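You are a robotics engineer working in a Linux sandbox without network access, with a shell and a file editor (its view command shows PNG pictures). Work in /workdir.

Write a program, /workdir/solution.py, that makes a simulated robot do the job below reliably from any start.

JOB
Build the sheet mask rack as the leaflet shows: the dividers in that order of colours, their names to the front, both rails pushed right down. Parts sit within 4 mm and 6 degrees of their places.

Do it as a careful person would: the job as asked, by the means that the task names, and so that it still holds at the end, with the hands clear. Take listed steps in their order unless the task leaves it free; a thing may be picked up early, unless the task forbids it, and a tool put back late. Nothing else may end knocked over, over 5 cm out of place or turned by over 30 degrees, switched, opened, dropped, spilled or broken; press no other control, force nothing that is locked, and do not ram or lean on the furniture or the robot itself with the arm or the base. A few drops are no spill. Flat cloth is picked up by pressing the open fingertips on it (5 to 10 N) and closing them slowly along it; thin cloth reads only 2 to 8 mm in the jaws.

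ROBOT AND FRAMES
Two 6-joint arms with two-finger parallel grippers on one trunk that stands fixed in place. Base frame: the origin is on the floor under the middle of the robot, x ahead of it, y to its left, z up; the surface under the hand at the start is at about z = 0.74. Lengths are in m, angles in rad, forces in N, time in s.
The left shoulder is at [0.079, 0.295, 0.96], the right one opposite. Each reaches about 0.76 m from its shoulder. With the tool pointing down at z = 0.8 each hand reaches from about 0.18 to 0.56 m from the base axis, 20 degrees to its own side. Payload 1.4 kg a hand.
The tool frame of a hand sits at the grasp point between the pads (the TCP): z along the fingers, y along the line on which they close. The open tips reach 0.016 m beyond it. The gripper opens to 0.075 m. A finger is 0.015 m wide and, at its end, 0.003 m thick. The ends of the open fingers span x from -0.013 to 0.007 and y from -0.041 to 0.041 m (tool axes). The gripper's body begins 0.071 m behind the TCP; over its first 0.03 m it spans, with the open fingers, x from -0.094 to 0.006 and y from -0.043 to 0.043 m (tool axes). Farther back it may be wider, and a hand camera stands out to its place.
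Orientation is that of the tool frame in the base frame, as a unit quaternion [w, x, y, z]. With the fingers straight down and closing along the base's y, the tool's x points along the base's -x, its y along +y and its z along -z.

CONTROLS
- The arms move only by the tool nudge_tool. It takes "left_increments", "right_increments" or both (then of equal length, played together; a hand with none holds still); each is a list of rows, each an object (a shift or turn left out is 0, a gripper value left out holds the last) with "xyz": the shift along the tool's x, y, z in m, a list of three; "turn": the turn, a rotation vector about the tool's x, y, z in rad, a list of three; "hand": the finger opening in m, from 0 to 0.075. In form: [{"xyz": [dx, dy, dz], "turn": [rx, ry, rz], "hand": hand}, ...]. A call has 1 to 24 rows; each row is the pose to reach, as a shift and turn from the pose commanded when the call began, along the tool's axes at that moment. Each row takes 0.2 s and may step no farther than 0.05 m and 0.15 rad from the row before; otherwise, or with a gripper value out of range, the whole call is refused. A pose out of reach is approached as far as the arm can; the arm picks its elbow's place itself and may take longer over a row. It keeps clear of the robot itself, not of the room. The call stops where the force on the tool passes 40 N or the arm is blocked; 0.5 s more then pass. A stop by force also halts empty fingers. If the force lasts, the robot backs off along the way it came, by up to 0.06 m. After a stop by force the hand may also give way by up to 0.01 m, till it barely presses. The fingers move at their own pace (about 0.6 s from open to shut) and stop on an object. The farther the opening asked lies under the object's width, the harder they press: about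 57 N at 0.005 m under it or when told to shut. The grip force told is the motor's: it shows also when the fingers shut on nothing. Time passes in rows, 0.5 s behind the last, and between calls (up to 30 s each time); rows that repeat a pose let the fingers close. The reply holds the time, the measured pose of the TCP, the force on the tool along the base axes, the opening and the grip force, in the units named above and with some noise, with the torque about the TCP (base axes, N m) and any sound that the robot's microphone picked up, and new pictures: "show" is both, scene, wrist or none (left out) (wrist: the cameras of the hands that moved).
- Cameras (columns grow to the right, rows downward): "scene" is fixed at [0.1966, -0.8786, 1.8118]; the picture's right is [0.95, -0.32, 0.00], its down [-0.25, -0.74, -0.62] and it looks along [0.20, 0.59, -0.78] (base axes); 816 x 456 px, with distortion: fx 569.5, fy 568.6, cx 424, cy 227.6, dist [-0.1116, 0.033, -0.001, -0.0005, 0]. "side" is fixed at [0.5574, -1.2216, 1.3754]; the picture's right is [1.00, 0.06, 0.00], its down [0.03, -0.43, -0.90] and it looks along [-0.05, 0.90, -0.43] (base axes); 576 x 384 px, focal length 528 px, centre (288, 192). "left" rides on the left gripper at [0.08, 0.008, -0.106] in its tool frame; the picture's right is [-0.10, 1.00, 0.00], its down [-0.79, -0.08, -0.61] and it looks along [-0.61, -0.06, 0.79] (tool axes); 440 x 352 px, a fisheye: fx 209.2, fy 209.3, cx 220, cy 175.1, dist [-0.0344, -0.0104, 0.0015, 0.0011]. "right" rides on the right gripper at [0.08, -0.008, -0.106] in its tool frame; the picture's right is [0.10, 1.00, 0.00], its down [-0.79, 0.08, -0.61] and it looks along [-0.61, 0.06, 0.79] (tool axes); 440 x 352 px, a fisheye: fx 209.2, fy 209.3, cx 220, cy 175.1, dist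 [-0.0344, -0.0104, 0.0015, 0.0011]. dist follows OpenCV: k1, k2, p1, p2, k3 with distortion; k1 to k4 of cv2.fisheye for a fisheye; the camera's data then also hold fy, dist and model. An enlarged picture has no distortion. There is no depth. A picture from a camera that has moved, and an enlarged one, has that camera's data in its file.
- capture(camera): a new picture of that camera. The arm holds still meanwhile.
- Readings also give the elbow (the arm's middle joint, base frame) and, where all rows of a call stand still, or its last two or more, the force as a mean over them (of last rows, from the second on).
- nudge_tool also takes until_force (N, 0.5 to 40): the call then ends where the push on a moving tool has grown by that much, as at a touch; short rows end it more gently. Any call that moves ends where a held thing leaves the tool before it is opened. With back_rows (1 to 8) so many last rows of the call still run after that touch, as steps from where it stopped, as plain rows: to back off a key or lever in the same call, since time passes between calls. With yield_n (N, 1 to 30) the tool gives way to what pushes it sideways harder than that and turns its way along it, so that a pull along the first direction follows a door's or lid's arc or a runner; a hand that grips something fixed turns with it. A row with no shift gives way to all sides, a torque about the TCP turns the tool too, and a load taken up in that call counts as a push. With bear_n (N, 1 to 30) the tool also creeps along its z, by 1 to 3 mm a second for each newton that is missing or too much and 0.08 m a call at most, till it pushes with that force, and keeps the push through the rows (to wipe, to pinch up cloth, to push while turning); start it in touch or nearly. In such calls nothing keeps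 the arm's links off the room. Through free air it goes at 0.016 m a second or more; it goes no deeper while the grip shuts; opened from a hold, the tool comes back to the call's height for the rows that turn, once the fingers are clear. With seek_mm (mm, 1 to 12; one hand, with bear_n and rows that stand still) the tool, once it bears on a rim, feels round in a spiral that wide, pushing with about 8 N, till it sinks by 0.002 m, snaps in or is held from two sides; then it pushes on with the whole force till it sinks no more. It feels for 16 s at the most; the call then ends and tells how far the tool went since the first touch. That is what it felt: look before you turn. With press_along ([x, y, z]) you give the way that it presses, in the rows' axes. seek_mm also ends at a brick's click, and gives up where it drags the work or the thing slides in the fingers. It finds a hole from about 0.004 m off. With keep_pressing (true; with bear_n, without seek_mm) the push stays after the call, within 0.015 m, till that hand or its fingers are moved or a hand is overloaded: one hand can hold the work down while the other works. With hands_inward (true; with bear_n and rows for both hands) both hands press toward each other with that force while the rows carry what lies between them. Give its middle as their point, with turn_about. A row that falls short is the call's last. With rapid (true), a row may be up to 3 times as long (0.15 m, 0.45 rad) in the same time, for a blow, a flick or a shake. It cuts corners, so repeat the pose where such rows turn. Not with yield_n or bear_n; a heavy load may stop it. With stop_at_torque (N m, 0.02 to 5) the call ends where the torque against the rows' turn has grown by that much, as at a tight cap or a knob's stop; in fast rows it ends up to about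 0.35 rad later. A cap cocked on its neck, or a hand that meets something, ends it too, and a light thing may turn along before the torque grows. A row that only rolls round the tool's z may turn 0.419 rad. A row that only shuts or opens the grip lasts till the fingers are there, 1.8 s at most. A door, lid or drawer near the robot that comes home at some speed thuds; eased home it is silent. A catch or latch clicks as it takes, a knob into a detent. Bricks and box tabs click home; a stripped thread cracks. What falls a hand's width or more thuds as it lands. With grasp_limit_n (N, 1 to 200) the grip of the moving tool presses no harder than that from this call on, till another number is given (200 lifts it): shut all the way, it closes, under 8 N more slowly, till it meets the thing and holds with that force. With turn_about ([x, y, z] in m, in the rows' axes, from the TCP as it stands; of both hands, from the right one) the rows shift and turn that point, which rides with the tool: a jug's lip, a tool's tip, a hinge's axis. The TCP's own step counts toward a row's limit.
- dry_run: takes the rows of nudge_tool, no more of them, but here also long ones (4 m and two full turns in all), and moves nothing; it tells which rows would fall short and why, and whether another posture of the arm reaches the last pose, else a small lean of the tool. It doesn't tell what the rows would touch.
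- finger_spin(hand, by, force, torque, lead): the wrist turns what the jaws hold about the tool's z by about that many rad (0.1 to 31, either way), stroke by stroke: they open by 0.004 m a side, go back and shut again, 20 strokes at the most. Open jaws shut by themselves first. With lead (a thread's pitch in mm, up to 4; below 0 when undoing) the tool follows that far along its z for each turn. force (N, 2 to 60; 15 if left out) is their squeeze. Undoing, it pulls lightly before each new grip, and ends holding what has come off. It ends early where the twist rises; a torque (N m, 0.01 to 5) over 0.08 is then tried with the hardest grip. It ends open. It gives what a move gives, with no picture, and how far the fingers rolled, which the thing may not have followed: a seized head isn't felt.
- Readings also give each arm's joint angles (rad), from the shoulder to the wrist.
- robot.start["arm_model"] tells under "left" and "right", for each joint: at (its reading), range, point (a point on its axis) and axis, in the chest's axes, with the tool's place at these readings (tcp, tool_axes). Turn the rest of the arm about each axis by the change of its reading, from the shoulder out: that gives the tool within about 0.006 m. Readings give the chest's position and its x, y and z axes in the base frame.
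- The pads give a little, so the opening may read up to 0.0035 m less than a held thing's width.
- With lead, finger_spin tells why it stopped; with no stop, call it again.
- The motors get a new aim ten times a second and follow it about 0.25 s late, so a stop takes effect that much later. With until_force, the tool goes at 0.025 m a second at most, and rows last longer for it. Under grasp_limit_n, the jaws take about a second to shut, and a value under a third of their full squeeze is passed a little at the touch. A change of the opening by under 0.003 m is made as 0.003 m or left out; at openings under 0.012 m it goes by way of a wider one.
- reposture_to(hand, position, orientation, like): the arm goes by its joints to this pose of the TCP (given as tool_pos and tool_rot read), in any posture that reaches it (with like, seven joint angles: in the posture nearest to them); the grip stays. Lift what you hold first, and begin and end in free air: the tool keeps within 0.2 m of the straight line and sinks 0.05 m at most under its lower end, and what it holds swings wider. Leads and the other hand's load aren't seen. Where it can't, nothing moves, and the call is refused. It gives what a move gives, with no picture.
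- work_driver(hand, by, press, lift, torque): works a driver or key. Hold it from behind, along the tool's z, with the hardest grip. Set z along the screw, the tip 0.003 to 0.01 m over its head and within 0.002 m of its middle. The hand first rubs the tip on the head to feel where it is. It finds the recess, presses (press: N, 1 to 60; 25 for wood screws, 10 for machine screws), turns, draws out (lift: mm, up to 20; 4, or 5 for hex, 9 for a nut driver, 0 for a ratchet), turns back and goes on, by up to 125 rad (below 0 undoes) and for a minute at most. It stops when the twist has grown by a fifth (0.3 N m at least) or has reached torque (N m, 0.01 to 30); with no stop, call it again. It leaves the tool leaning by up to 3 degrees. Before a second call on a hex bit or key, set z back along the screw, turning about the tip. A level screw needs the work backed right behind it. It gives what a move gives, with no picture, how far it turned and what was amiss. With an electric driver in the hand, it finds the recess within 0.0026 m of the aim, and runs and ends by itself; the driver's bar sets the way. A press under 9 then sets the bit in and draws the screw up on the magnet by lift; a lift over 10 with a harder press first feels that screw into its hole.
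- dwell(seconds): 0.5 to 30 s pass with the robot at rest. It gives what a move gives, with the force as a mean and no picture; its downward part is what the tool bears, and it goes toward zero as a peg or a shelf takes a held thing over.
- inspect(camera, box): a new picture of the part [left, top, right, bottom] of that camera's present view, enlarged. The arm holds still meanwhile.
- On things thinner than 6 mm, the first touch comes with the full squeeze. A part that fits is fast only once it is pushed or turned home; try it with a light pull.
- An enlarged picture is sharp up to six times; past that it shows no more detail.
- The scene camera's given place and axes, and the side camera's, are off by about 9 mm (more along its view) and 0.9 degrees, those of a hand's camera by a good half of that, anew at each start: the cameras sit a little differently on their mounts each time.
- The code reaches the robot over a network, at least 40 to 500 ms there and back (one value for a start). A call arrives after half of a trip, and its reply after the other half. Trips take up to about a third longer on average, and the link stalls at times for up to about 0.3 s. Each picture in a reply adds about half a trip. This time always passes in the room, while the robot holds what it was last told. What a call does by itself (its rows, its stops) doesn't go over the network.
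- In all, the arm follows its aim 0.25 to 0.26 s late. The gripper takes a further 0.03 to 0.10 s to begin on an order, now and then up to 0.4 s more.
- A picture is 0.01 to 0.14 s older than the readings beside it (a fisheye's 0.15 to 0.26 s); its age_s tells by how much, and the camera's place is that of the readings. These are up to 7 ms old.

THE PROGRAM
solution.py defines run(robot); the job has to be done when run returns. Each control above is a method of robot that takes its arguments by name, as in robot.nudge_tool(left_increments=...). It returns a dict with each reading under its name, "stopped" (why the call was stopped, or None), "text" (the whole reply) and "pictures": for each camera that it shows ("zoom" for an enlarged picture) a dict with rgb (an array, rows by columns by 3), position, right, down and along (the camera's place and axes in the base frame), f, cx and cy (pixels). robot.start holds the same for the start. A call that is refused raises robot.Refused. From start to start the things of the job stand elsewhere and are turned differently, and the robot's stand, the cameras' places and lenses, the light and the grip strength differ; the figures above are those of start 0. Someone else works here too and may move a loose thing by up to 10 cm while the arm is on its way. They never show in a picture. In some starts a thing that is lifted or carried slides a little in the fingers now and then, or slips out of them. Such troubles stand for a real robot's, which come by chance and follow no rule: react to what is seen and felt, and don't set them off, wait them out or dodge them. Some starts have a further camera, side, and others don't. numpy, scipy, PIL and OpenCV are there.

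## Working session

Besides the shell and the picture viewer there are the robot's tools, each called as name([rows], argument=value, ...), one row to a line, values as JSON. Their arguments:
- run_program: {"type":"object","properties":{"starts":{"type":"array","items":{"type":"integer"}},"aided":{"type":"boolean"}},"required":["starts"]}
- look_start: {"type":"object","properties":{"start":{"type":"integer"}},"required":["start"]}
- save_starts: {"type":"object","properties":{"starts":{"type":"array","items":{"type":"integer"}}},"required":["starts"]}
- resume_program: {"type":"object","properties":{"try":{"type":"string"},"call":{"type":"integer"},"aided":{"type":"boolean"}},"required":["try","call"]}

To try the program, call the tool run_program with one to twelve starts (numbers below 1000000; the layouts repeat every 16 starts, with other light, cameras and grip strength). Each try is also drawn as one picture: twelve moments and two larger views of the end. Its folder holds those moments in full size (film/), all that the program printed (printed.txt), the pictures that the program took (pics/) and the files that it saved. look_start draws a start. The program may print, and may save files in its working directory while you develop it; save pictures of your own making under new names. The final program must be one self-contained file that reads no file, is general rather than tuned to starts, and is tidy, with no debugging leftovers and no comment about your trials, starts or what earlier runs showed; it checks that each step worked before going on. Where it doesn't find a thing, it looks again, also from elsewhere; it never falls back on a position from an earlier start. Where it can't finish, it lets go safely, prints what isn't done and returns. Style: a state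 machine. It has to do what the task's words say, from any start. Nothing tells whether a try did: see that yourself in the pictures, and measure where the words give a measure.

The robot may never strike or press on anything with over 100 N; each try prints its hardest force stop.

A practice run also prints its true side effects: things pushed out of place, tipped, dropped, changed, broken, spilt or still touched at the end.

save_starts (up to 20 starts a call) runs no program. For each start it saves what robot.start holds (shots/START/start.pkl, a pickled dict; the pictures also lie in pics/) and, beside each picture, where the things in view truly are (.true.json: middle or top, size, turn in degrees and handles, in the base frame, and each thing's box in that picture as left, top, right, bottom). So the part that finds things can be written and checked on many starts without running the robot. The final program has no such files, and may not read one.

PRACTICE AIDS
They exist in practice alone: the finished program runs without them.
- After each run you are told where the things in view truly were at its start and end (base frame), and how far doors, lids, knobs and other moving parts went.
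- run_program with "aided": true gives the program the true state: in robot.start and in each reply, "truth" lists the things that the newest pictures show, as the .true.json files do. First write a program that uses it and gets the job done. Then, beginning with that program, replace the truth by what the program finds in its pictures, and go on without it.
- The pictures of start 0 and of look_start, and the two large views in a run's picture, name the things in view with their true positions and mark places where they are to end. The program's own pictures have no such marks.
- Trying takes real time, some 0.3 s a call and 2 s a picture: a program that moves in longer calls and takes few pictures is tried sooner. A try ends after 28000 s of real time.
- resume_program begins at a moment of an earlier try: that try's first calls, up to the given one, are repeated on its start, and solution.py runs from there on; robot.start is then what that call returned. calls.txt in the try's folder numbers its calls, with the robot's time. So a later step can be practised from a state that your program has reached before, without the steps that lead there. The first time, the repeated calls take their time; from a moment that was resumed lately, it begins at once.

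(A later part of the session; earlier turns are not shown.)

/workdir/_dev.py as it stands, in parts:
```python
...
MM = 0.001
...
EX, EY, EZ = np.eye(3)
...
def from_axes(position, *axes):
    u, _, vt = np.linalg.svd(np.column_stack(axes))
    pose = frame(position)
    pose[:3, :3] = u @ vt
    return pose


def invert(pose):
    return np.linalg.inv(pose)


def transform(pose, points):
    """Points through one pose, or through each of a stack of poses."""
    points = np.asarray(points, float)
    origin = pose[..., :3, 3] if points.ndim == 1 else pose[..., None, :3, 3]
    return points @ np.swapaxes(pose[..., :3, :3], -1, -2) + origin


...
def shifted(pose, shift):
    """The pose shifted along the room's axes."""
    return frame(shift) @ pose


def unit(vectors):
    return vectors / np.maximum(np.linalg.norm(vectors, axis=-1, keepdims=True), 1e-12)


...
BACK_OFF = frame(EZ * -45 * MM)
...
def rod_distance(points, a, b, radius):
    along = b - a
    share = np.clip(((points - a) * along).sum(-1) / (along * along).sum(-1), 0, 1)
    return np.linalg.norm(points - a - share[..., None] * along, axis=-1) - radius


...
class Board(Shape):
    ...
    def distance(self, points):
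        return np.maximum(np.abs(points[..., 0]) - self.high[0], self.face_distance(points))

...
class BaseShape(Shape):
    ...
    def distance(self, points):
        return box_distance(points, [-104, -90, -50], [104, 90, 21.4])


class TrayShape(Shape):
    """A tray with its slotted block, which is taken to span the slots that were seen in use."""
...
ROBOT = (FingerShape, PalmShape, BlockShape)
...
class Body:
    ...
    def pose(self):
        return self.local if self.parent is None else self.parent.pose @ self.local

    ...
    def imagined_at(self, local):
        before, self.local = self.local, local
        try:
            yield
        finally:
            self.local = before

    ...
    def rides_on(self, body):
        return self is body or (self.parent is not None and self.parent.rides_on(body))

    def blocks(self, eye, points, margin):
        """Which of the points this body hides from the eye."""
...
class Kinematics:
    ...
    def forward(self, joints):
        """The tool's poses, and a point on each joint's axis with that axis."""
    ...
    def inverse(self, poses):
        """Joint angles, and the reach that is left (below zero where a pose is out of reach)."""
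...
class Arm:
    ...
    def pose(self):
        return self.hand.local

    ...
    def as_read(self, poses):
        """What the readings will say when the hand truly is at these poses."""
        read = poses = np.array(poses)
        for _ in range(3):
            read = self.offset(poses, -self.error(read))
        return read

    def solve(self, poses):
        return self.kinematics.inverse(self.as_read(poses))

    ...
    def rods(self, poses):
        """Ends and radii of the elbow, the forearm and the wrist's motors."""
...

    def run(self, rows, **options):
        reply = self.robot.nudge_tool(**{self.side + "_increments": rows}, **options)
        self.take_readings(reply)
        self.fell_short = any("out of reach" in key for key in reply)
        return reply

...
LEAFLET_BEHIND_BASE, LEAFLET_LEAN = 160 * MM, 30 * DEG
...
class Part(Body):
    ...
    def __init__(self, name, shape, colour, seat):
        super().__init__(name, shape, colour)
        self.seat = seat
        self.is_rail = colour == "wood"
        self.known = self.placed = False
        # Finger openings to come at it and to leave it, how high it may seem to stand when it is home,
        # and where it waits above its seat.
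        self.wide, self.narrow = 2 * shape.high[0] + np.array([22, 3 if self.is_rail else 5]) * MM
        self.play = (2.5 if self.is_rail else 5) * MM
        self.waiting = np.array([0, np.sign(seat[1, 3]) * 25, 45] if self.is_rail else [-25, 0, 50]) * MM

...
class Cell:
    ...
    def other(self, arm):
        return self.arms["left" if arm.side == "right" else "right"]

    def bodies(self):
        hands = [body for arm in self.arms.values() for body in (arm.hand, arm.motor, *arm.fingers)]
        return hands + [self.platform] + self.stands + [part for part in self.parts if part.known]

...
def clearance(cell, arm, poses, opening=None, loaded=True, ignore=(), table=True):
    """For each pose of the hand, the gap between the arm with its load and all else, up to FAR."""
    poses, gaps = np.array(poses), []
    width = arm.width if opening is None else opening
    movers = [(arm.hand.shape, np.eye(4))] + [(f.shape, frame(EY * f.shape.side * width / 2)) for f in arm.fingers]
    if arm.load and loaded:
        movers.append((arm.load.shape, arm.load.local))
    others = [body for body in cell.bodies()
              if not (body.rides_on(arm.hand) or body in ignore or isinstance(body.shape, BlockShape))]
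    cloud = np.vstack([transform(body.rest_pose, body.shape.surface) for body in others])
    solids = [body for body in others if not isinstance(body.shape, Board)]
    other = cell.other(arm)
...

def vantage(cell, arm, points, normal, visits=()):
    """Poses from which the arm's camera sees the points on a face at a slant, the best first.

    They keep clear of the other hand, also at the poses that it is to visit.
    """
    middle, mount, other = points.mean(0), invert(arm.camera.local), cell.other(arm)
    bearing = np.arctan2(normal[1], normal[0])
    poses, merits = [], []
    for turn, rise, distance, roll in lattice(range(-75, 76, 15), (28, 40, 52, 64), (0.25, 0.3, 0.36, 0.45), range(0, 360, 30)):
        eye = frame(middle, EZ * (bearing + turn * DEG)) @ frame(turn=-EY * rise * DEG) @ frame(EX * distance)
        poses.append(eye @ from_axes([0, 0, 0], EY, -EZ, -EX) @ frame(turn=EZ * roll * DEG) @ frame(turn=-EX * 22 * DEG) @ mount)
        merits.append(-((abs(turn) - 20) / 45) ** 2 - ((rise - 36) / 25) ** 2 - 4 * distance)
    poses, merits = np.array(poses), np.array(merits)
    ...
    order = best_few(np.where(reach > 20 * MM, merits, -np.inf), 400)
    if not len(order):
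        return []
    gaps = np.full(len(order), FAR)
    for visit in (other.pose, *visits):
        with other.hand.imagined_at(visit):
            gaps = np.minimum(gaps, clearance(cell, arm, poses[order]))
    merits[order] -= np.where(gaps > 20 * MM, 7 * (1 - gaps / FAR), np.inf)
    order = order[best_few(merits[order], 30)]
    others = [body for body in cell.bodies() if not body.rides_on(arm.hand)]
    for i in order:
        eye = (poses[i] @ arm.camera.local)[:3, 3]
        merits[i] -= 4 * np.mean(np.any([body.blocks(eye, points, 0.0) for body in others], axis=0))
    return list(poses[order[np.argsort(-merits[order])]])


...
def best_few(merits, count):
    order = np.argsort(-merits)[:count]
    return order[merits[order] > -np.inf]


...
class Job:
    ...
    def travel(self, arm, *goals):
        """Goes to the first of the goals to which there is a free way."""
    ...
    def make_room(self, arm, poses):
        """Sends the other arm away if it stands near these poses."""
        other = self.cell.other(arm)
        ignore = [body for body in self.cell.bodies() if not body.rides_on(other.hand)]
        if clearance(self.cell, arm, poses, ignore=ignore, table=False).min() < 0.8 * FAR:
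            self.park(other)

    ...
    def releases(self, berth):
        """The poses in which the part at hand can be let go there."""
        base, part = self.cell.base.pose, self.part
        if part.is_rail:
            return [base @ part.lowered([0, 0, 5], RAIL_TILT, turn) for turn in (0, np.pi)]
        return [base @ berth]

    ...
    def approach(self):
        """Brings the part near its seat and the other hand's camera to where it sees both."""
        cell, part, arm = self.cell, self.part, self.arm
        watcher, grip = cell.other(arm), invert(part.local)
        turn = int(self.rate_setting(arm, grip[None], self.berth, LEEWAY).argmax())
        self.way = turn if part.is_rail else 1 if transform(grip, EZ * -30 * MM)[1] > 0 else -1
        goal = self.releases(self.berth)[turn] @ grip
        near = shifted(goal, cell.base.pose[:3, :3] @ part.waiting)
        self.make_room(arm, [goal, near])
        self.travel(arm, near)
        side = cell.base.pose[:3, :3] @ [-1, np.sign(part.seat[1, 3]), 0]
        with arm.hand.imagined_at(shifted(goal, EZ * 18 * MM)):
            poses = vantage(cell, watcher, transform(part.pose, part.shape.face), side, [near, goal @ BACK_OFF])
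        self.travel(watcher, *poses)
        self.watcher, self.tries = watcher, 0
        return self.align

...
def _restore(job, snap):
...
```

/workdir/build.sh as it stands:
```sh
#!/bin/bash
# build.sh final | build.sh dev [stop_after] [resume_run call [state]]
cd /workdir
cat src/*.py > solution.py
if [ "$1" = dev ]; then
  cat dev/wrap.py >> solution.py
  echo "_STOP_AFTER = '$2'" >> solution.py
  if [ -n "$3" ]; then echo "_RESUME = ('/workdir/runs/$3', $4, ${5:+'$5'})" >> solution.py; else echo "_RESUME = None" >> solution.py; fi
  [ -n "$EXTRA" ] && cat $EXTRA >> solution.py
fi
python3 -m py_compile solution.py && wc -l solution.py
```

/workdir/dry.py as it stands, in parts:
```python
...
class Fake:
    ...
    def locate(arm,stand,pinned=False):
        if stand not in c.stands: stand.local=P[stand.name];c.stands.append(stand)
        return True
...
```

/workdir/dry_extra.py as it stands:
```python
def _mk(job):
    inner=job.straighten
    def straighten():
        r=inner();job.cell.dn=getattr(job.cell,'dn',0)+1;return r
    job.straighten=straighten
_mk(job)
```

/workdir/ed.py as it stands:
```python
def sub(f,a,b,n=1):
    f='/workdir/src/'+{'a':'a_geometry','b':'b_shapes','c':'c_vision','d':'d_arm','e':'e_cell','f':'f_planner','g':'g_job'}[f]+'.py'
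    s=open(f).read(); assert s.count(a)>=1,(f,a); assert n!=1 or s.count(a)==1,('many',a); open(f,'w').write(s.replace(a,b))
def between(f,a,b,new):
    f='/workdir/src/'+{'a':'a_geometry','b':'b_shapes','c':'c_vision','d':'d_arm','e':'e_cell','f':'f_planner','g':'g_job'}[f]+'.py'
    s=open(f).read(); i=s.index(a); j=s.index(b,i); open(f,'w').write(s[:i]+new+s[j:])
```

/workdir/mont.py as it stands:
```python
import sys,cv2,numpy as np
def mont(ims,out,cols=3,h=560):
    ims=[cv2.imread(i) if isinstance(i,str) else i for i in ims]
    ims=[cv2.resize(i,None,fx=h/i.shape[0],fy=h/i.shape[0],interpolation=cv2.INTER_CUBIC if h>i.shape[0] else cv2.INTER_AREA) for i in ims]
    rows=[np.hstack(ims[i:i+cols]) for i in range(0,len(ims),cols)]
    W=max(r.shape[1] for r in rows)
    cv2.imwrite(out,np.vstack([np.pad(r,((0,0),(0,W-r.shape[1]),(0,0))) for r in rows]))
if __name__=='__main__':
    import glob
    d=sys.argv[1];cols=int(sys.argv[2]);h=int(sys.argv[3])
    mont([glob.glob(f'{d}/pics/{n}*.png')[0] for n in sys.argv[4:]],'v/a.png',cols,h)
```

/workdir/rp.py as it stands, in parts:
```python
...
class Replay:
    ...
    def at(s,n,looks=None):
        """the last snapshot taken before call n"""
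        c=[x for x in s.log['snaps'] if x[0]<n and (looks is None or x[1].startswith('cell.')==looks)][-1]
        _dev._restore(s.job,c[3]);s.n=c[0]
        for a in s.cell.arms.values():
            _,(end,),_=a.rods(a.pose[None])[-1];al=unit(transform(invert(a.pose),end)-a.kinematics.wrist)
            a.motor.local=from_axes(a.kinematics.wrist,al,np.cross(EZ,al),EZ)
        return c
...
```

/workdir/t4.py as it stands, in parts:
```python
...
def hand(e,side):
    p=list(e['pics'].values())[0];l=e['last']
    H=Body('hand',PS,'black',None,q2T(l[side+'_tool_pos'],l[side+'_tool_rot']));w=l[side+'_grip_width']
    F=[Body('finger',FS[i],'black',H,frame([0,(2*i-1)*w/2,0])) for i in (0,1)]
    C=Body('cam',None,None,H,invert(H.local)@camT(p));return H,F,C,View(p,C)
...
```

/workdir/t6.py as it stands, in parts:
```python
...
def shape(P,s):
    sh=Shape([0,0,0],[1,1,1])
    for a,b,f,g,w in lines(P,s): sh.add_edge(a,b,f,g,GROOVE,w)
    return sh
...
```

View /workdir/v/a.png

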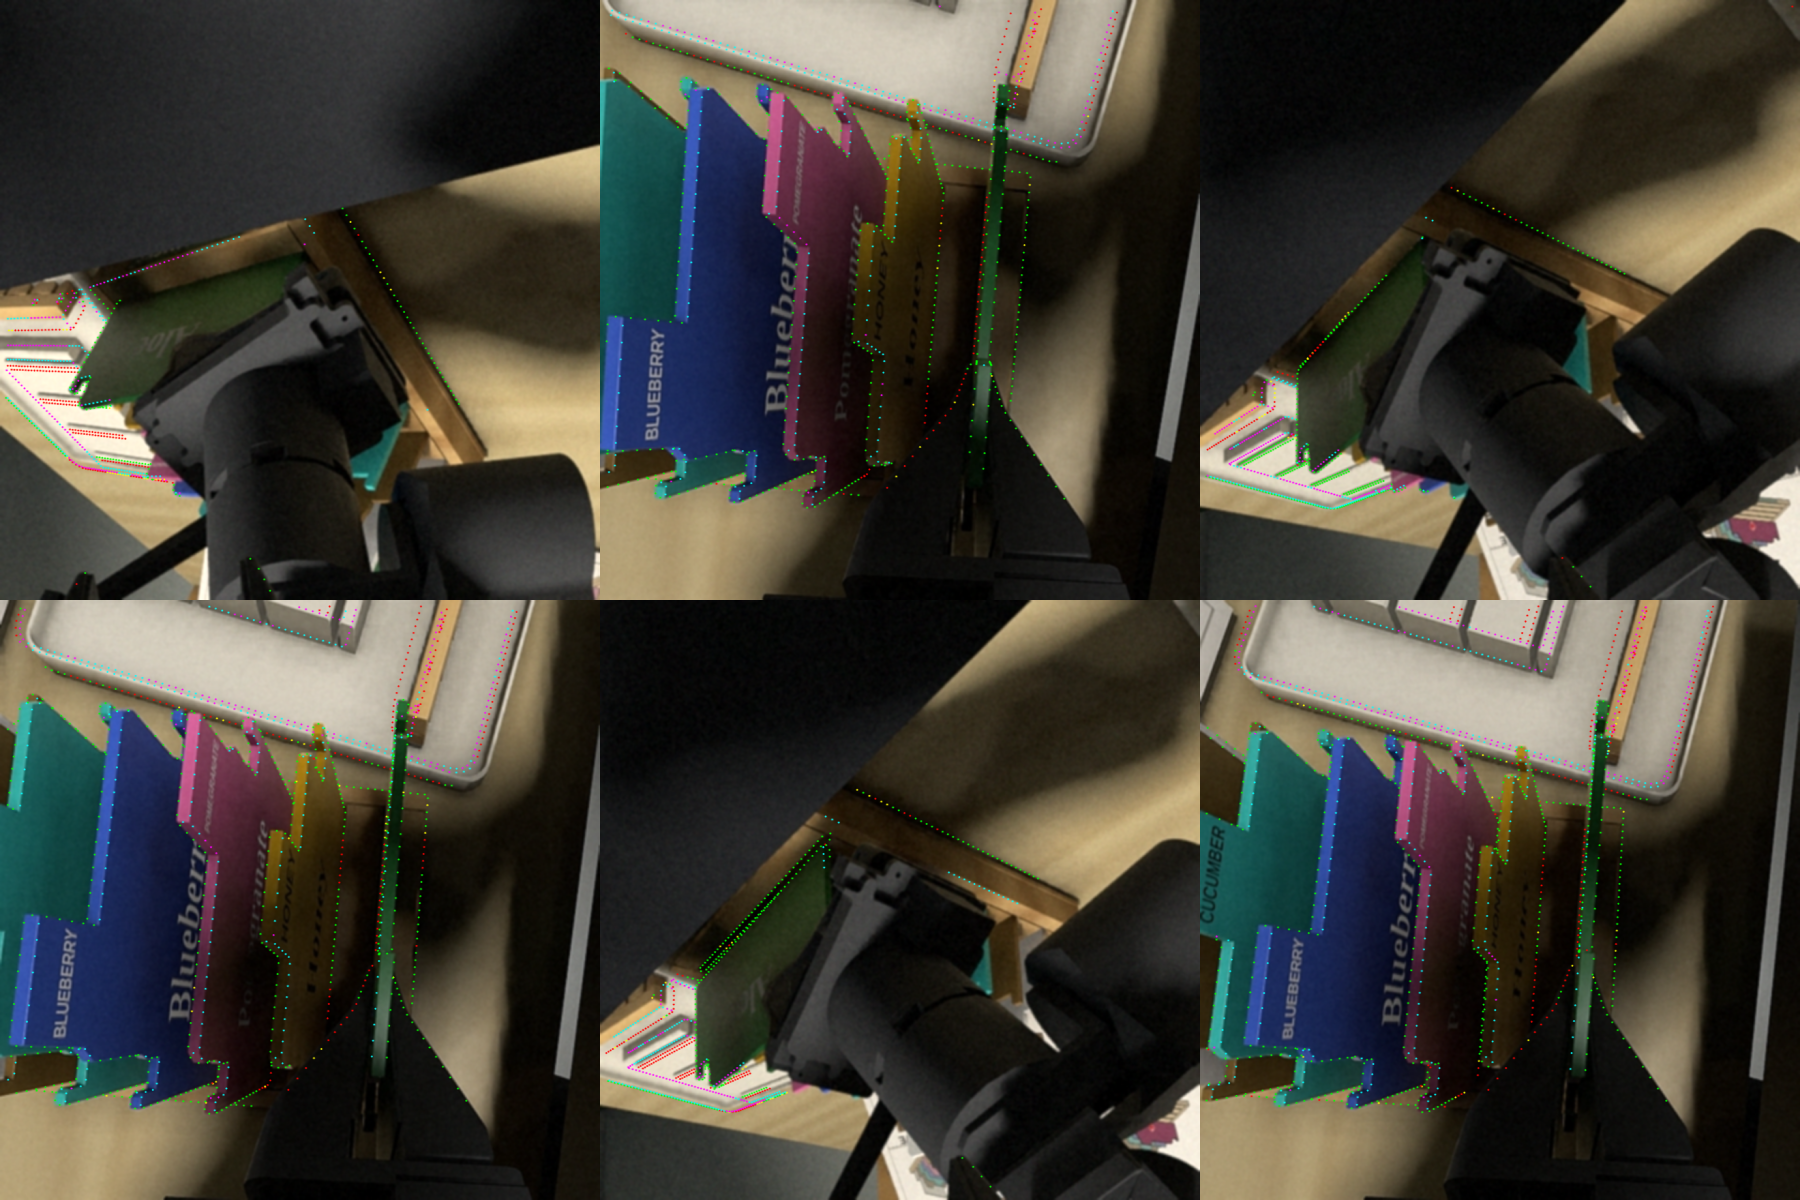

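```bash
cd /workdir && python3 - <<'E'
from ed import *
sub('d','''    def run(self, rows, **options):''','''    def own_gap(self, poses):
        """The gap between the camera on its stalk and the upper arm."""
        _, points, _ = self.kinematics.forward(self.kinematics.inverse(poses)[0])
        return rod_distance(transform(poses, self.camera.local[:3, 3]), points[:, 1], points[:, 2], 0.05)

    def run(self, rows, **options):''')
sub('f','''    poses, gaps = np.array(poses), []
''','''    poses = np.array(poses)
    gaps = [arm.own_gap(poses)] if table else []
''')
sub('f','''def vantage(cell, arm, points, normal, visits=()):
    """Poses from which the arm's camera sees the points on a face at a slant, the best first.

    They keep clear of the other hand, also at the poses that it is to visit.
    """''','''def vantage(cell, arm, points, normal, visits=(), stand=None):
    """Poses from which the arm's camera sees the points on a face at a slant, the best first.

    They keep clear of the other hand, also at the poses that it is to visit, and the robot
    should hide little of the stand from them.
    """''')
sub('f','''    order = order[best_few(merits[order], 30)]
    others = [body for body in cell.bodies() if not body.rides_on(arm.hand)]
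    for i in order:
        eye = (poses[i] @ arm.camera.local)[:3, 3]
        merits[i] -= 4 * np.mean(np.any([body.blocks(eye, points, 0.0) for body in others], axis=0))
''','''    order = order[best_few(merits[order], 60)]
    others = [body for body in cell.bodies() if not body.rides_on(arm.hand)]
    sights = [(points, others)]
    if stand:
        sights.append((transform(stand.pose, stand.shape.face), [body for body in others if isinstance(body.shape, ROBOT)]))
    for i, (sight, screens) in itertools.product(order, sights):
        eye = (poses[i] @ arm.camera.local)[:3, 3]
        merits[i] -= 4 * np.mean(np.any([body.blocks(eye, sight, 0.0) for body in screens], axis=0))
''')
sub('g','''        near = shifted(goal, cell.base.pose[:3, :3] @ part.waiting)
        self.make_room(arm, [goal, near])
        self.travel(arm, near)
''','''        waiting = [shifted(goal, cell.base.pose[:3, :3] @ shift) for shift in part.waiting]
        self.make_room(arm, [goal, *waiting])
        self.travel(arm, *waiting)
''')
sub('g','''        with arm.hand.imagined_at(shifted(goal, EZ * 18 * MM)):
            poses = vantage(cell, watcher, transform(part.pose, part.shape.face), side, [near, goal @ BACK_OFF])
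''','''        visits = [arm.pose, goal @ BACK_OFF]
        with arm.hand.imagined_at(shifted(goal, EZ * 18 * MM)):
            poses = vantage(cell, watcher, transform(part.pose, part.shape.face), side, visits, cell.base)
''')
sub('e','''        # Finger openings to come at it and to leave it, how high it may seem to stand when it is home,
        # and where it waits above its seat.''','''        # Finger openings to come at it and to leave it, how high it may seem to stand when it is home,
        # and where it may wait above its seat: a plate high up if it can, lest it has slid down in the fingers.''')
sub('e','''np.array([0, np.sign(seat[1, 3]) * 25, 45] if self.is_rail else [-25, 0, 50]) * MM''','''np.array([(0, np.sign(seat[1, 3]) * 25, 45)] if self.is_rail else [(-25, 0, 78), (-25, 0, 50)]) * MM''')
E
cat > t44.py <<'E'
from rp import *
import time
for run in sys.argv[1:]:
  R=Replay(run);c=R.cell;J=R.job
  for s in [s for s in R.log['snaps'] if s[1]=='align']:
    prev=[x for x in R.log['snaps'] if x[0]<=s[0] and not x[1].startswith('cell.') and x is not s and R.log['snaps'].index(x)<[id(y) for y in R.log['snaps']].index(id(s))] if 0 else None
    R.at(s[0]+1,False) if 0 else None
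    import _dev;_dev._restore(J,s[3])
    if J.tries: continue
    part,arm=J.part,J.arm;w=c.other(arm);old=w.pose;grip=invert(part.local)
    for a in c.arms.values():
        _,(end,),_=a.rods(a.pose[None])[-1];al=unit(transform(invert(a.pose),end)-a.kinematics.wrist)
        a.motor.local=from_axes(a.kinematics.wrist,al,np.cross(EZ,al),EZ)
    goal=J.releases(J.berth)[J.way if part.is_rail else 0]@grip
    side=c.base.pose[:3,:3]@[-1,np.sign(part.seat[1,3]),0];visits=[arm.pose,goal@BACK_OFF]
    hi=shifted(goal,c.base.pose[:3,:3]@part.waiting[0])
    with arm.hand.imagined_at(shifted(goal,EZ*18*MM)):
        t=time.time();poses=vantage(c,w,transform(part.pose,part.shape.face),side,visits,c.base);t=time.time()-t
        out=[]
        for P in (old,poses[0]):
            eye=(P@w.camera.local)[:3,3];O=[b for b in c.bodies() if not b.rides_on(w.hand)]
            h=np.any([b.blocks(eye,transform(part.pose,part.shape.face),0.) for b in O],0).mean()
            g=np.any([b.blocks(eye,transform(c.base.pose,c.base.shape.face),0.) for b in O if isinstance(b.shape,ROBOT)],0).mean()
            out.append('%s part %.2f base %.2f'%(((eye-part.pose[:3,3])*1e3).round().astype(int),h,g))
    print(run[4:],s[0],part.name[:8],arm.side[0],' -> '.join(out),'%.1fs'%t,'hi reach %.0f'%(arm.solve([hi])[1][0]*1e3))
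E
python3 t44.py 024_start45 024_start50 | cut -c1-170
```

```text
start45 45 back pla r [-201  110  253] part 1.00 base 0.00 -> [-202  110  253] part 1.00 base 0.00 1.6s hi reach 71
start45 92 olive di r [-224   54  239] part 1.00 base 0.00 -> [-223   53  239] part 1.00 base 0.00 1.6s hi reach 147
start45 124 cucumber r [-232  217  215] part 1.00 base 0.00 -> [-232  218  215] part 1.00 base 0.00 1.5s hi reach 93
start45 169 blueberr l [-229 -152  282] part 1.00 base 0.00 -> [-191 -198  277] part 1.00 base 0.00 1.5s hi reach 73
start45 216 pomegran r [-165  158  233] part 1.00 base 0.00 -> [-201  110  234] part 1.00 base 0.02 1.4s hi reach 85
start45 246 honey di l [-190 -203  272] part 1.00 base 0.10 -> [-189 -201  272] part 1.00 base 0.10 1.3s hi reach 10
start45 285 aloe div r [-206  340  252] part 1.00 base 0.65 -> [-207  340  252] part 1.00 base 0.65 1.2s hi reach 63
start45 316 aloe div r [-206  340  251] part 1.00 base 0.77 -> [-207  340  252] part 1.00 base 0.75 1.3s hi reach 56
start45 343 aloe div r [-207  340  251] part 1.00 base 0.79 -> [-208  340  252] part 1.00 base 0.79 1.3s hi reach 43
start45 366 aloe div r [-208  339  250] part 1.00 base 0.79 -> [-208  340  252] part 1.00 base 0.79 1.0s hi reach 43
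start45 390 aloe div r [-207  340  250] part 1.00 base 0.79 -> [-208  340  252] part 1.00 base 0.79 1.1s hi reach 43
start45 462 left rai l [-266  -75  244] part 1.00 base 0.00 -> [-265  -74  245] part 1.00 base 0.00 1.4s hi reach 142
start45 518 right ra r [-244  125  243] part 1.00 base 0.00 -> [-243  126  245] part 1.00 base 0.00 0.5s hi reach 157
start50 116 back pla r [-224  225  229] part 1.00 base 0.00 -> [-224  225  229] part 1.00 base 0.00 1.4s hi reach -3
start50 143 back pla r [-198  118  255] part 1.00 base 0.00 -> [-198  117  253] part 1.00 base 0.00 0.9s hi reach 34
start50 193 olive di r [-224   62  240] part 1.00 base 0.00 -> [-221   61  239] part 1.00 base 0.00 1.0s hi reach 69
start50 197 olive di r [-221   60  237] part 1.00 base 0.02 -> [-221   61  239] part 1.00 base 0.02 1.1s hi reach 161
start50 226 olive di r [-221   60  239] part 1.00 base 0.00 -> [-221   60  239] part 1.00 base 0.00 1.0s hi reach 66
start50 267 cucumber r [-273  161  215] part 1.00 base 0.00 -> [-274  161  215] part 1.00 base 0.00 1.0s hi reach 35
start50 309 blueberr r [-227  138  186] part 1.00 base 0.00 -> [-228  137  187] part 1.00 base 0.00 1.1s hi reach 101
start50 346 pomegran r [-199  114  235] part 1.00 base 0.02 -> [-198  115  234] part 1.00 base 0.02 1.1s hi reach 83
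start50 392 honey di r [-200  116  234] part 1.00 base 0.02 -> [-199  115  234] part 1.00 base 0.02 1.1s hi reach 153
start50 434 aloe div r [-238  141  271] part 1.00 base 0.42 -> [-238  141  272] part 1.00 base 0.44 1.1s hi reach 61
start50 466 left rai r [-131  233  154] part 1.00 base 0.06 -> [-130  234  154] part 1.00 base 0.06 1.1s hi reach 49
start50 509 right ra r [-256   66  153] part 1.00 base 0.00 -> [-256   66  154] part 1.00 base 0.00 0.5s hi reach 138
```

```bash
cd /workdir && python3 - <<'E'
from ed import *
sub('f','''    others = [body for body in cell.bodies() if not body.rides_on(arm.hand)]
    sights''','''    others = [body for body in cell.bodies()
              if not body.rides_on(arm.hand) and body.shape.distance(transform(invert(body.pose), middle)) > 0]
    sights''')
E
sed -i 's/if not b.rides_on(w.hand)\]/if not b.rides_on(w.hand) and b is not part]/' t44.py
python3 t44.py 024_start45 024_start50 | cut -c1-170
```

```text
start45 45 back pla r [-201  110  253] part 0.15 base 0.00 -> [-202  110  253] part 0.15 base 0.00 1.3s hi reach 71
start45 92 olive di r [-224   54  239] part 0.04 base 0.00 -> [-223   53  239] part 0.04 base 0.00 1.3s hi reach 147
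start45 124 cucumber r [-232  217  215] part 0.15 base 0.00 -> [-232  218  215] part 0.15 base 0.00 1.2s hi reach 93
start45 169 blueberr l [-229 -152  282] part 0.12 base 0.00 -> [-191 -198  277] part 0.12 base 0.00 1.2s hi reach 73
start45 216 pomegran r [-165  158  233] part 0.12 base 0.00 -> [-201  110  234] part 0.10 base 0.02 1.2s hi reach 85
start45 246 honey di l [-190 -203  272] part 0.13 base 0.10 -> [-189 -201  272] part 0.13 base 0.10 1.0s hi reach 10
start45 285 aloe div r [-206  340  252] part 0.20 base 0.65 -> [-207  340  252] part 0.20 base 0.65 1.2s hi reach 63
start45 316 aloe div r [-206  340  251] part 0.26 base 0.77 -> [-207  340  252] part 0.26 base 0.75 1.2s hi reach 56
start45 343 aloe div r [-207  340  251] part 0.24 base 0.79 -> [-208  340  252] part 0.24 base 0.79 1.1s hi reach 43
start45 366 aloe div r [-208  339  250] part 0.24 base 0.79 -> [-208  340  252] part 0.24 base 0.79 1.2s hi reach 43
start45 390 aloe div r [-207  340  250] part 0.26 base 0.79 -> [-208  340  252] part 0.26 base 0.79 1.2s hi reach 43
start45 462 left rai l [-266  -75  244] part 0.17 base 0.00 -> [-265  -74  245] part 0.17 base 0.00 1.4s hi reach 142
start45 518 right ra r [-244  125  243] part 0.17 base 0.00 -> [-243  126  245] part 0.17 base 0.00 0.5s hi reach 157
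start50 116 back pla r [-224  225  229] part 0.12 base 0.00 -> [-224  225  229] part 0.12 base 0.00 1.3s hi reach -3
start50 143 back pla r [-198  118  255] part 0.08 base 0.00 -> [-198  117  253] part 0.09 base 0.00 0.9s hi reach 34
start50 193 olive di r [-224   62  240] part 0.08 base 0.00 -> [-221   61  239] part 0.08 base 0.00 1.0s hi reach 69
start50 197 olive di r [-221   60  237] part 0.06 base 0.02 -> [-221   61  239] part 0.06 base 0.02 1.3s hi reach 161
start50 226 olive di r [-221   60  239] part 0.12 base 0.00 -> [-221   60  239] part 0.12 base 0.00 1.1s hi reach 66
start50 267 cucumber r [-273  161  215] part 0.11 base 0.00 -> [-307   84  215] part 0.08 base 0.00 1.4s hi reach 35
start50 309 blueberr r [-227  138  186] part 0.09 base 0.00 -> [-228  137  187] part 0.09 base 0.00 1.5s hi reach 101
start50 346 pomegran r [-199  114  235] part 0.08 base 0.02 -> [-198  115  234] part 0.08 base 0.02 1.3s hi reach 83
start50 392 honey di r [-200  116  234] part 0.12 base 0.02 -> [-199  115  234] part 0.12 base 0.02 1.2s hi reach 153
start50 434 aloe div r [-238  141  271] part 0.12 base 0.42 -> [-238  141  272] part 0.12 base 0.44 1.2s hi reach 61
start50 466 left rai r [-131  233  154] part 0.13 base 0.06 -> [-79 311 182] part 0.04 base 0.04 1.4s hi reach 49
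start50 509 right ra r [-256   66  153] part 0.17 base 0.00 -> [-256   66  154] part 0.17 base 0.00 0.7s hi reach 138
```

```bash
cd /workdir && cat drysum.sh && sed -n 1,80p dry.py && cat both.sh
```

```text
#!/bin/bash
cd /workdir; python3 dry.py >/dev/null
a=("$@"); h=$(( (${#a[@]}+1)/2 ))
(OMP_NUM_THREADS=1 OPENBLAS_NUM_THREADS=1 python3 dry.py ${a[@]:0:$h} > /tmp/d1.txt 2>&1 & sleep 1; OMP_NUM_THREADS=1 OPENBLAS_NUM_THREADS=1 python3 dry.py ${a[@]:$h} > /tmp/d2.txt 2>&1; wait)
cat /tmp/d1.txt /tmp/d2.txt | grep -E "===|PICK|ALIGN|HAND_OVER|DRAW|FINISH|STRAIGHT|^[a-zA-Z_ ]+:|!!|Error" | awk '/===/{printf "\n%s ",$3;next} /PICK/{printf "| %s%s %s>",substr($5,1,3),substr($6,1,1),substr($7,1,1);next} /HAND_OVER/{printf "x";next} /ALIGN/{printf "%s ",substr($7,1,1);next} /DRAW/{$1=$2=$3=$4=$5=$6=$7="";printf "%s",$0;next} /STRAIGHT/{printf " S ";next} /FINISH/{printf " %s %s",$2,$3;next} {printf " ** %s",$0}' | tr -s ' '; echo
"""runs the job on a perfect, blind stand-in robot: tests the planning only. python3 dry.py starts..."""
import glob,sys,time
_s=''.join(open(f).read() for f in sorted(glob.glob('/workdir/src/*.py')))+open('/workdir/dev/wrap.py').read()
open('/workdir/_dev.py','w').write(_s+"\n_STOP_AFTER=''\n_RESUME=None\n")
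import _dev
from _dev import *
import kin
class Fake:
    class Refused(Exception): pass
    def __init__(s,n):
        s.start=kin.start(n);s.r={k:v for k,v in s.start.items() if k!='pictures'};s.r['stopped']=None;s.minimum=(1,'')
    def nudge_tool(s,**k):
        for side in('left','right'):
            rows=k.get(side+'_increments')
            if not rows: continue
            assert len(rows)<=24
            arm=s.job.cell.arms[side];P=arm.read;last=np.zeros(6)
            for r in rows:
                st=np.r_[r.get('xyz',[0,0,0]),r.get('turn',[0,0,0])]
                d=difference(moved(P,last),moved(P,st));assert np.linalg.norm(d[:3])<.05 and np.linalg.norm(d[3:])<.15,d
                last=st
                reach=arm.kinematics.inverse(moved(P,st)[None])[1][0]
                if reach<0: print('   !! out of reach',side,reach)
                if 'hand' in r: s.r[side+'_grip_width']=max(r['hand'],0 if s.job.part is None or s.empty() else 2*s.job.part.shape.high[0]-.0006)
            P=moved(P,last);q=Rotation.from_matrix(P[:3,:3]).as_quat()
            s.r[side+'_tool_pos']=P[:3,3].tolist();s.r[side+'_tool_rot']=[q[3],*q[:3]]
            s.r['t']+=.2*len(rows)+.7
            if k.get('until_force') and arm.load:
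                seat=s.job.releases(s.job.berth)[0][2,3];low=(P@arm.load.local)[2,3]
                if low<seat: s.r[side+'_tool_pos'][2]+=seat-low
        return dict(s.r)
    def empty(s): return False
def truth_into(c,n):
    T=kin.truth(n)
    def pl(t,z): return frame([*t['centre'][:2],z],EZ*np.radians(t['yaw']+90))
    P={'base':pl(T['grooved base'],TABLE)}
    for sd,k,x in (('left','olive divider',60),('right','aloe divider',15)):
        P[sd+' tray']=pl(T[k],TABLE)@frame(EX*-x*MM)
    def locate(arm,stand,pinned=False):
        if stand not in c.stands: stand.local=P[stand.name];c.stands.append(stand)
        return True
    def take_stock(arm,stand):
        r=c.rails[arm.side]
        if r.known: return
        r.parent=c.trays[arm.side];r.local=RAIL_IN_TRAY;r.known=True
        for p,(sd,x) in zip(c.plates,(('right',105),('left',60),('right',60),('left',15),('right',-30),('left',105),('right',15))):
            if sd==arm.side: p.parent=c.trays[sd];p.local=frame([x*MM,0,TrayShape.FLOOR]);p.known=True
    c.find_rail=lambda *a:None;c.locate=locate;c.take_stock=take_stock;c.calibrate=lambda a:True;c.look=lambda *a,**k:[1];c.look_at_load=lambda *a,**k:True
    def gu(v,p,b): p.local=b;return 0
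    c.sways=lambda:np.array([3,0,-3*(getattr(c,'dn',0)<1),0,0,3,0])*MM+3*MM*(all(p.placed for p in c.parts) and getattr(c,'dn',0)<2)
    c.gap_under=gu;_dev.support=lambda *a:(100,1)
if __name__=='__main__':
    _dev._LOOKS=[]
    for n in map(int,sys.argv[1:]):
        print('=== start',n);f=Fake(n);rec=_dev._Recorder(f);job=f.job=Job(rec);truth_into(job.cell,n);_dev._instrument(job,rec)
        exec(open('/workdir/dry_extra.py').read())
        job.run()
#!/bin/bash
export OMP_NUM_THREADS=1; (python3 $1 020_start19 020_start24 020_start25 $2 > /tmp/o1 2>&1 &  sleep 3; python3 $1 020_start7 020_start10 020_start20 $2 > /tmp/o2 2>&1; wait); cat /tmp/o1 /tmp/o2
```

```bash
cd /workdir && python3 - <<'E'
s=open('dry.py').read()
s=s.replace("def locate(arm,stand,pinned=False):\n","def locate(arm,stand,least,pinned=False):\n")
s=s.replace("if stand not in c.stands: stand.local=P[stand.name];c.stands.append(stand)","if stand not in c.stands: stand.local=P[stand.name];c.stands.append(stand)\n        if c.leaflet_foot>9: c.leaflet_foot=c.base.pose[0,3]+LEAFLET_BEHIND_BASE")
s=s.replace("p.known=True\n    c.find_rail","p.known=True;p.parent.shape=TrayShape(p.parent.shape.used|{x*MM})\n    c.find_rail")
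open('dry.py','w').write(s)
E
time ./drysum.sh 0 1 2 3 4 5 6 7 8 9 10 11 12 13 14 15 | cut -c1-330
```

```text
0 | bacp r>r | bacp r>r | olid l>xr | cucd r>r | blud r>r | pomd r>r | hond l>l | alod r>r S | lefr r>r | rigr r>r S t624 cpu58
1 | bacp r>r | olid l>xr | cucd r>r | blud r>r | pomd r>r | hond l>l | alod r>r S | lefr r>r | rigr r>r S t585 cpu113
2 {'base': 17}| bacp r>r | bacp r>r | olid l>xr | cucd r>r | blud r>r | pomd r>r | hond l>l | alod r>r S | lefr r>r | rigr r>r S t637 cpu166
3 | bacp r>r | olid l>xr | cucd r>r | blud l>l | pomd r>r | hond l>l | alod r>r S | lefr l>l | rigr r>r S t570 cpu211
4 {'right tray': 29}| bacp r>r | bacp r>r | olid l>xr | cucd r>r | blud l>xr | pomd r>r | hond l>l | alod r>r S | lefr r>r | rigr r>r S t662 cpu267
5 | bacp r>r | olid l>xr | cucd r>r | blud l>xr | pomd r>r | hond l>l | alod r>r S | lefr l>l | rigr r>r S t600 cpu321
6 {'right tray': 60, 'base': 17}| bacp r>r | bacp r>r | olid l>xr | cucd r>r | blud l>xr | pomd r>r {'left tray': 40}| hond l>l | alod r>r S | lefr l>l | rigr r>r S t712 cpu388
7 {'base': 17}| bacp r>r | bacp r>r | olid l>xr | cucd r>r | blud r>r | pomd r>r {'left tray': 29}| hond l>l | alod r>r S | lefr r>r | rigr r>r S t650 cpu443
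8 {'right tray': 17, 'base': 17}| bacp r>r | bacp r>r | olid l>xr | cucd r>r | blud l>xr | pomd r>r | hond l>l | alod r>r S | lefr l>l | rigr r>r S t656 cpu57
9 {'right tray': 17}| bacp r>r | bacp r>r | olid l>xr | cucd r>r | blud l>xr | pomd r>r | hond l>l | alod r>r S | lefr l>l | rigr r>r S t649 cpu117
10 | bacp r>r | bacp r>r | olid l>xr | cucd r>r | blud l>xr | pomd r>r | hond l>l | alod r>r S | lefr l>l | rigr r>r S t635 cpu173
11 | bacp r>r ** !! out of reach right -0.0024090216928629934 ** !! out of reach right -0.0024090216928629934 ** !! out of reach right -0.002409021692863049 ** !! out of reach right -0.002409021692863049 ** !! out of reach right -0.002409021692863049| olid l>x ** !! out of reach right -1.6153581689486163e-05r | cucd r>r | blud l
12 {'right tray': 17, 'base': 29}| bacp r>r | bacp r>r ** !! out of reach right -0.0010342568826343587 ** !! out of reach right -0.0010342568826343587 ** !! out of reach right -0.0010342568826343587 ** !! out of reach right -0.0010342568826343587 ** !! out of reach right -0.0010342568826343587| olid l>xr | cucd r>r | blud l>xr |
13 | bacp r>r | olid l>xr | cucd r>r | blud l>l | pomd r>r | hond l>l | alod r>r S | lefr r>r | rigr r>r S t582 cpu334
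14 {'right tray': 29}| bacp r>r | bacp r>r | olid l>xr | cucd r>r | blud l>xr | pomd r>r {'left tray': 29}| hond l>l | alod r>r S | lefr l>l | rigr r>r S t666 cpu395
15 {'right tray': 40}| bacp r>r | bacp r>r | olid l>xr | cucd r>r | blud l>xr | pomd r>r | hond l>xr | alod r>r S | lefr r>r | rigr r>r S t657 cpu457
real	7m43.024s
user	14m57.705s
sys	0m3.442s
```

```bash
cd /workdir && cat /tmp/d1.txt /tmp/d2.txt | grep -n -B2 -A1 "out of reach" | cut -c1-110 | uniq -f1 | head -30;  cat /tmp/d1.txt /tmp/d2.txt | grep "built\|Not in\|^[a-z_]*:" | sort | uniq -c
```

```text
1176- 18 t53 cpu178 INSERT back plate right y-30 z96 h-1 l+0
1177- 19 t57 cpu178 RELEASE back plate right y-30 z96 h-1 l+0
1178:   !! out of reach right -0.0024090216928629934
1180- 23 t64 cpu178 VERIFY back plate right 
1181:   !! out of reach right -0.002409021692863049
1184- 24 t65 cpu178 NEXT_PART back plate right 
--
1187- 33 t85 cpu180 CARRY olive divider left y+30 z56 h-1 l-45
1188- 33 t85 cpu181 HAND_OVER olive divider left y+30 z56 h-1 l-45
1189:   !! out of reach right -1.6153581689486163e-05
1190- 44 t113 cpu183 CARRY olive divider right y-45 z76 h+1 l-30
--
1292- 54 t141 cpu233 INSERT back plate right y-0 z106 h+1 l-30
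1293- 55 t145 cpu233 RELEASE back plate right y-0 z106 h+1 l-30
1294:   !! out of reach right -0.0010342568826343587
1296- 59 t152 cpu233 VERIFY back plate right 
1297:   !! out of reach right -0.0010342568826343587
1300- 60 t153 cpu233 NEXT_PART back plate right 
     16 The rack is built.
```

```bash
cd /workdir && ./build.sh dev
```

```text
2279 solution.py
```

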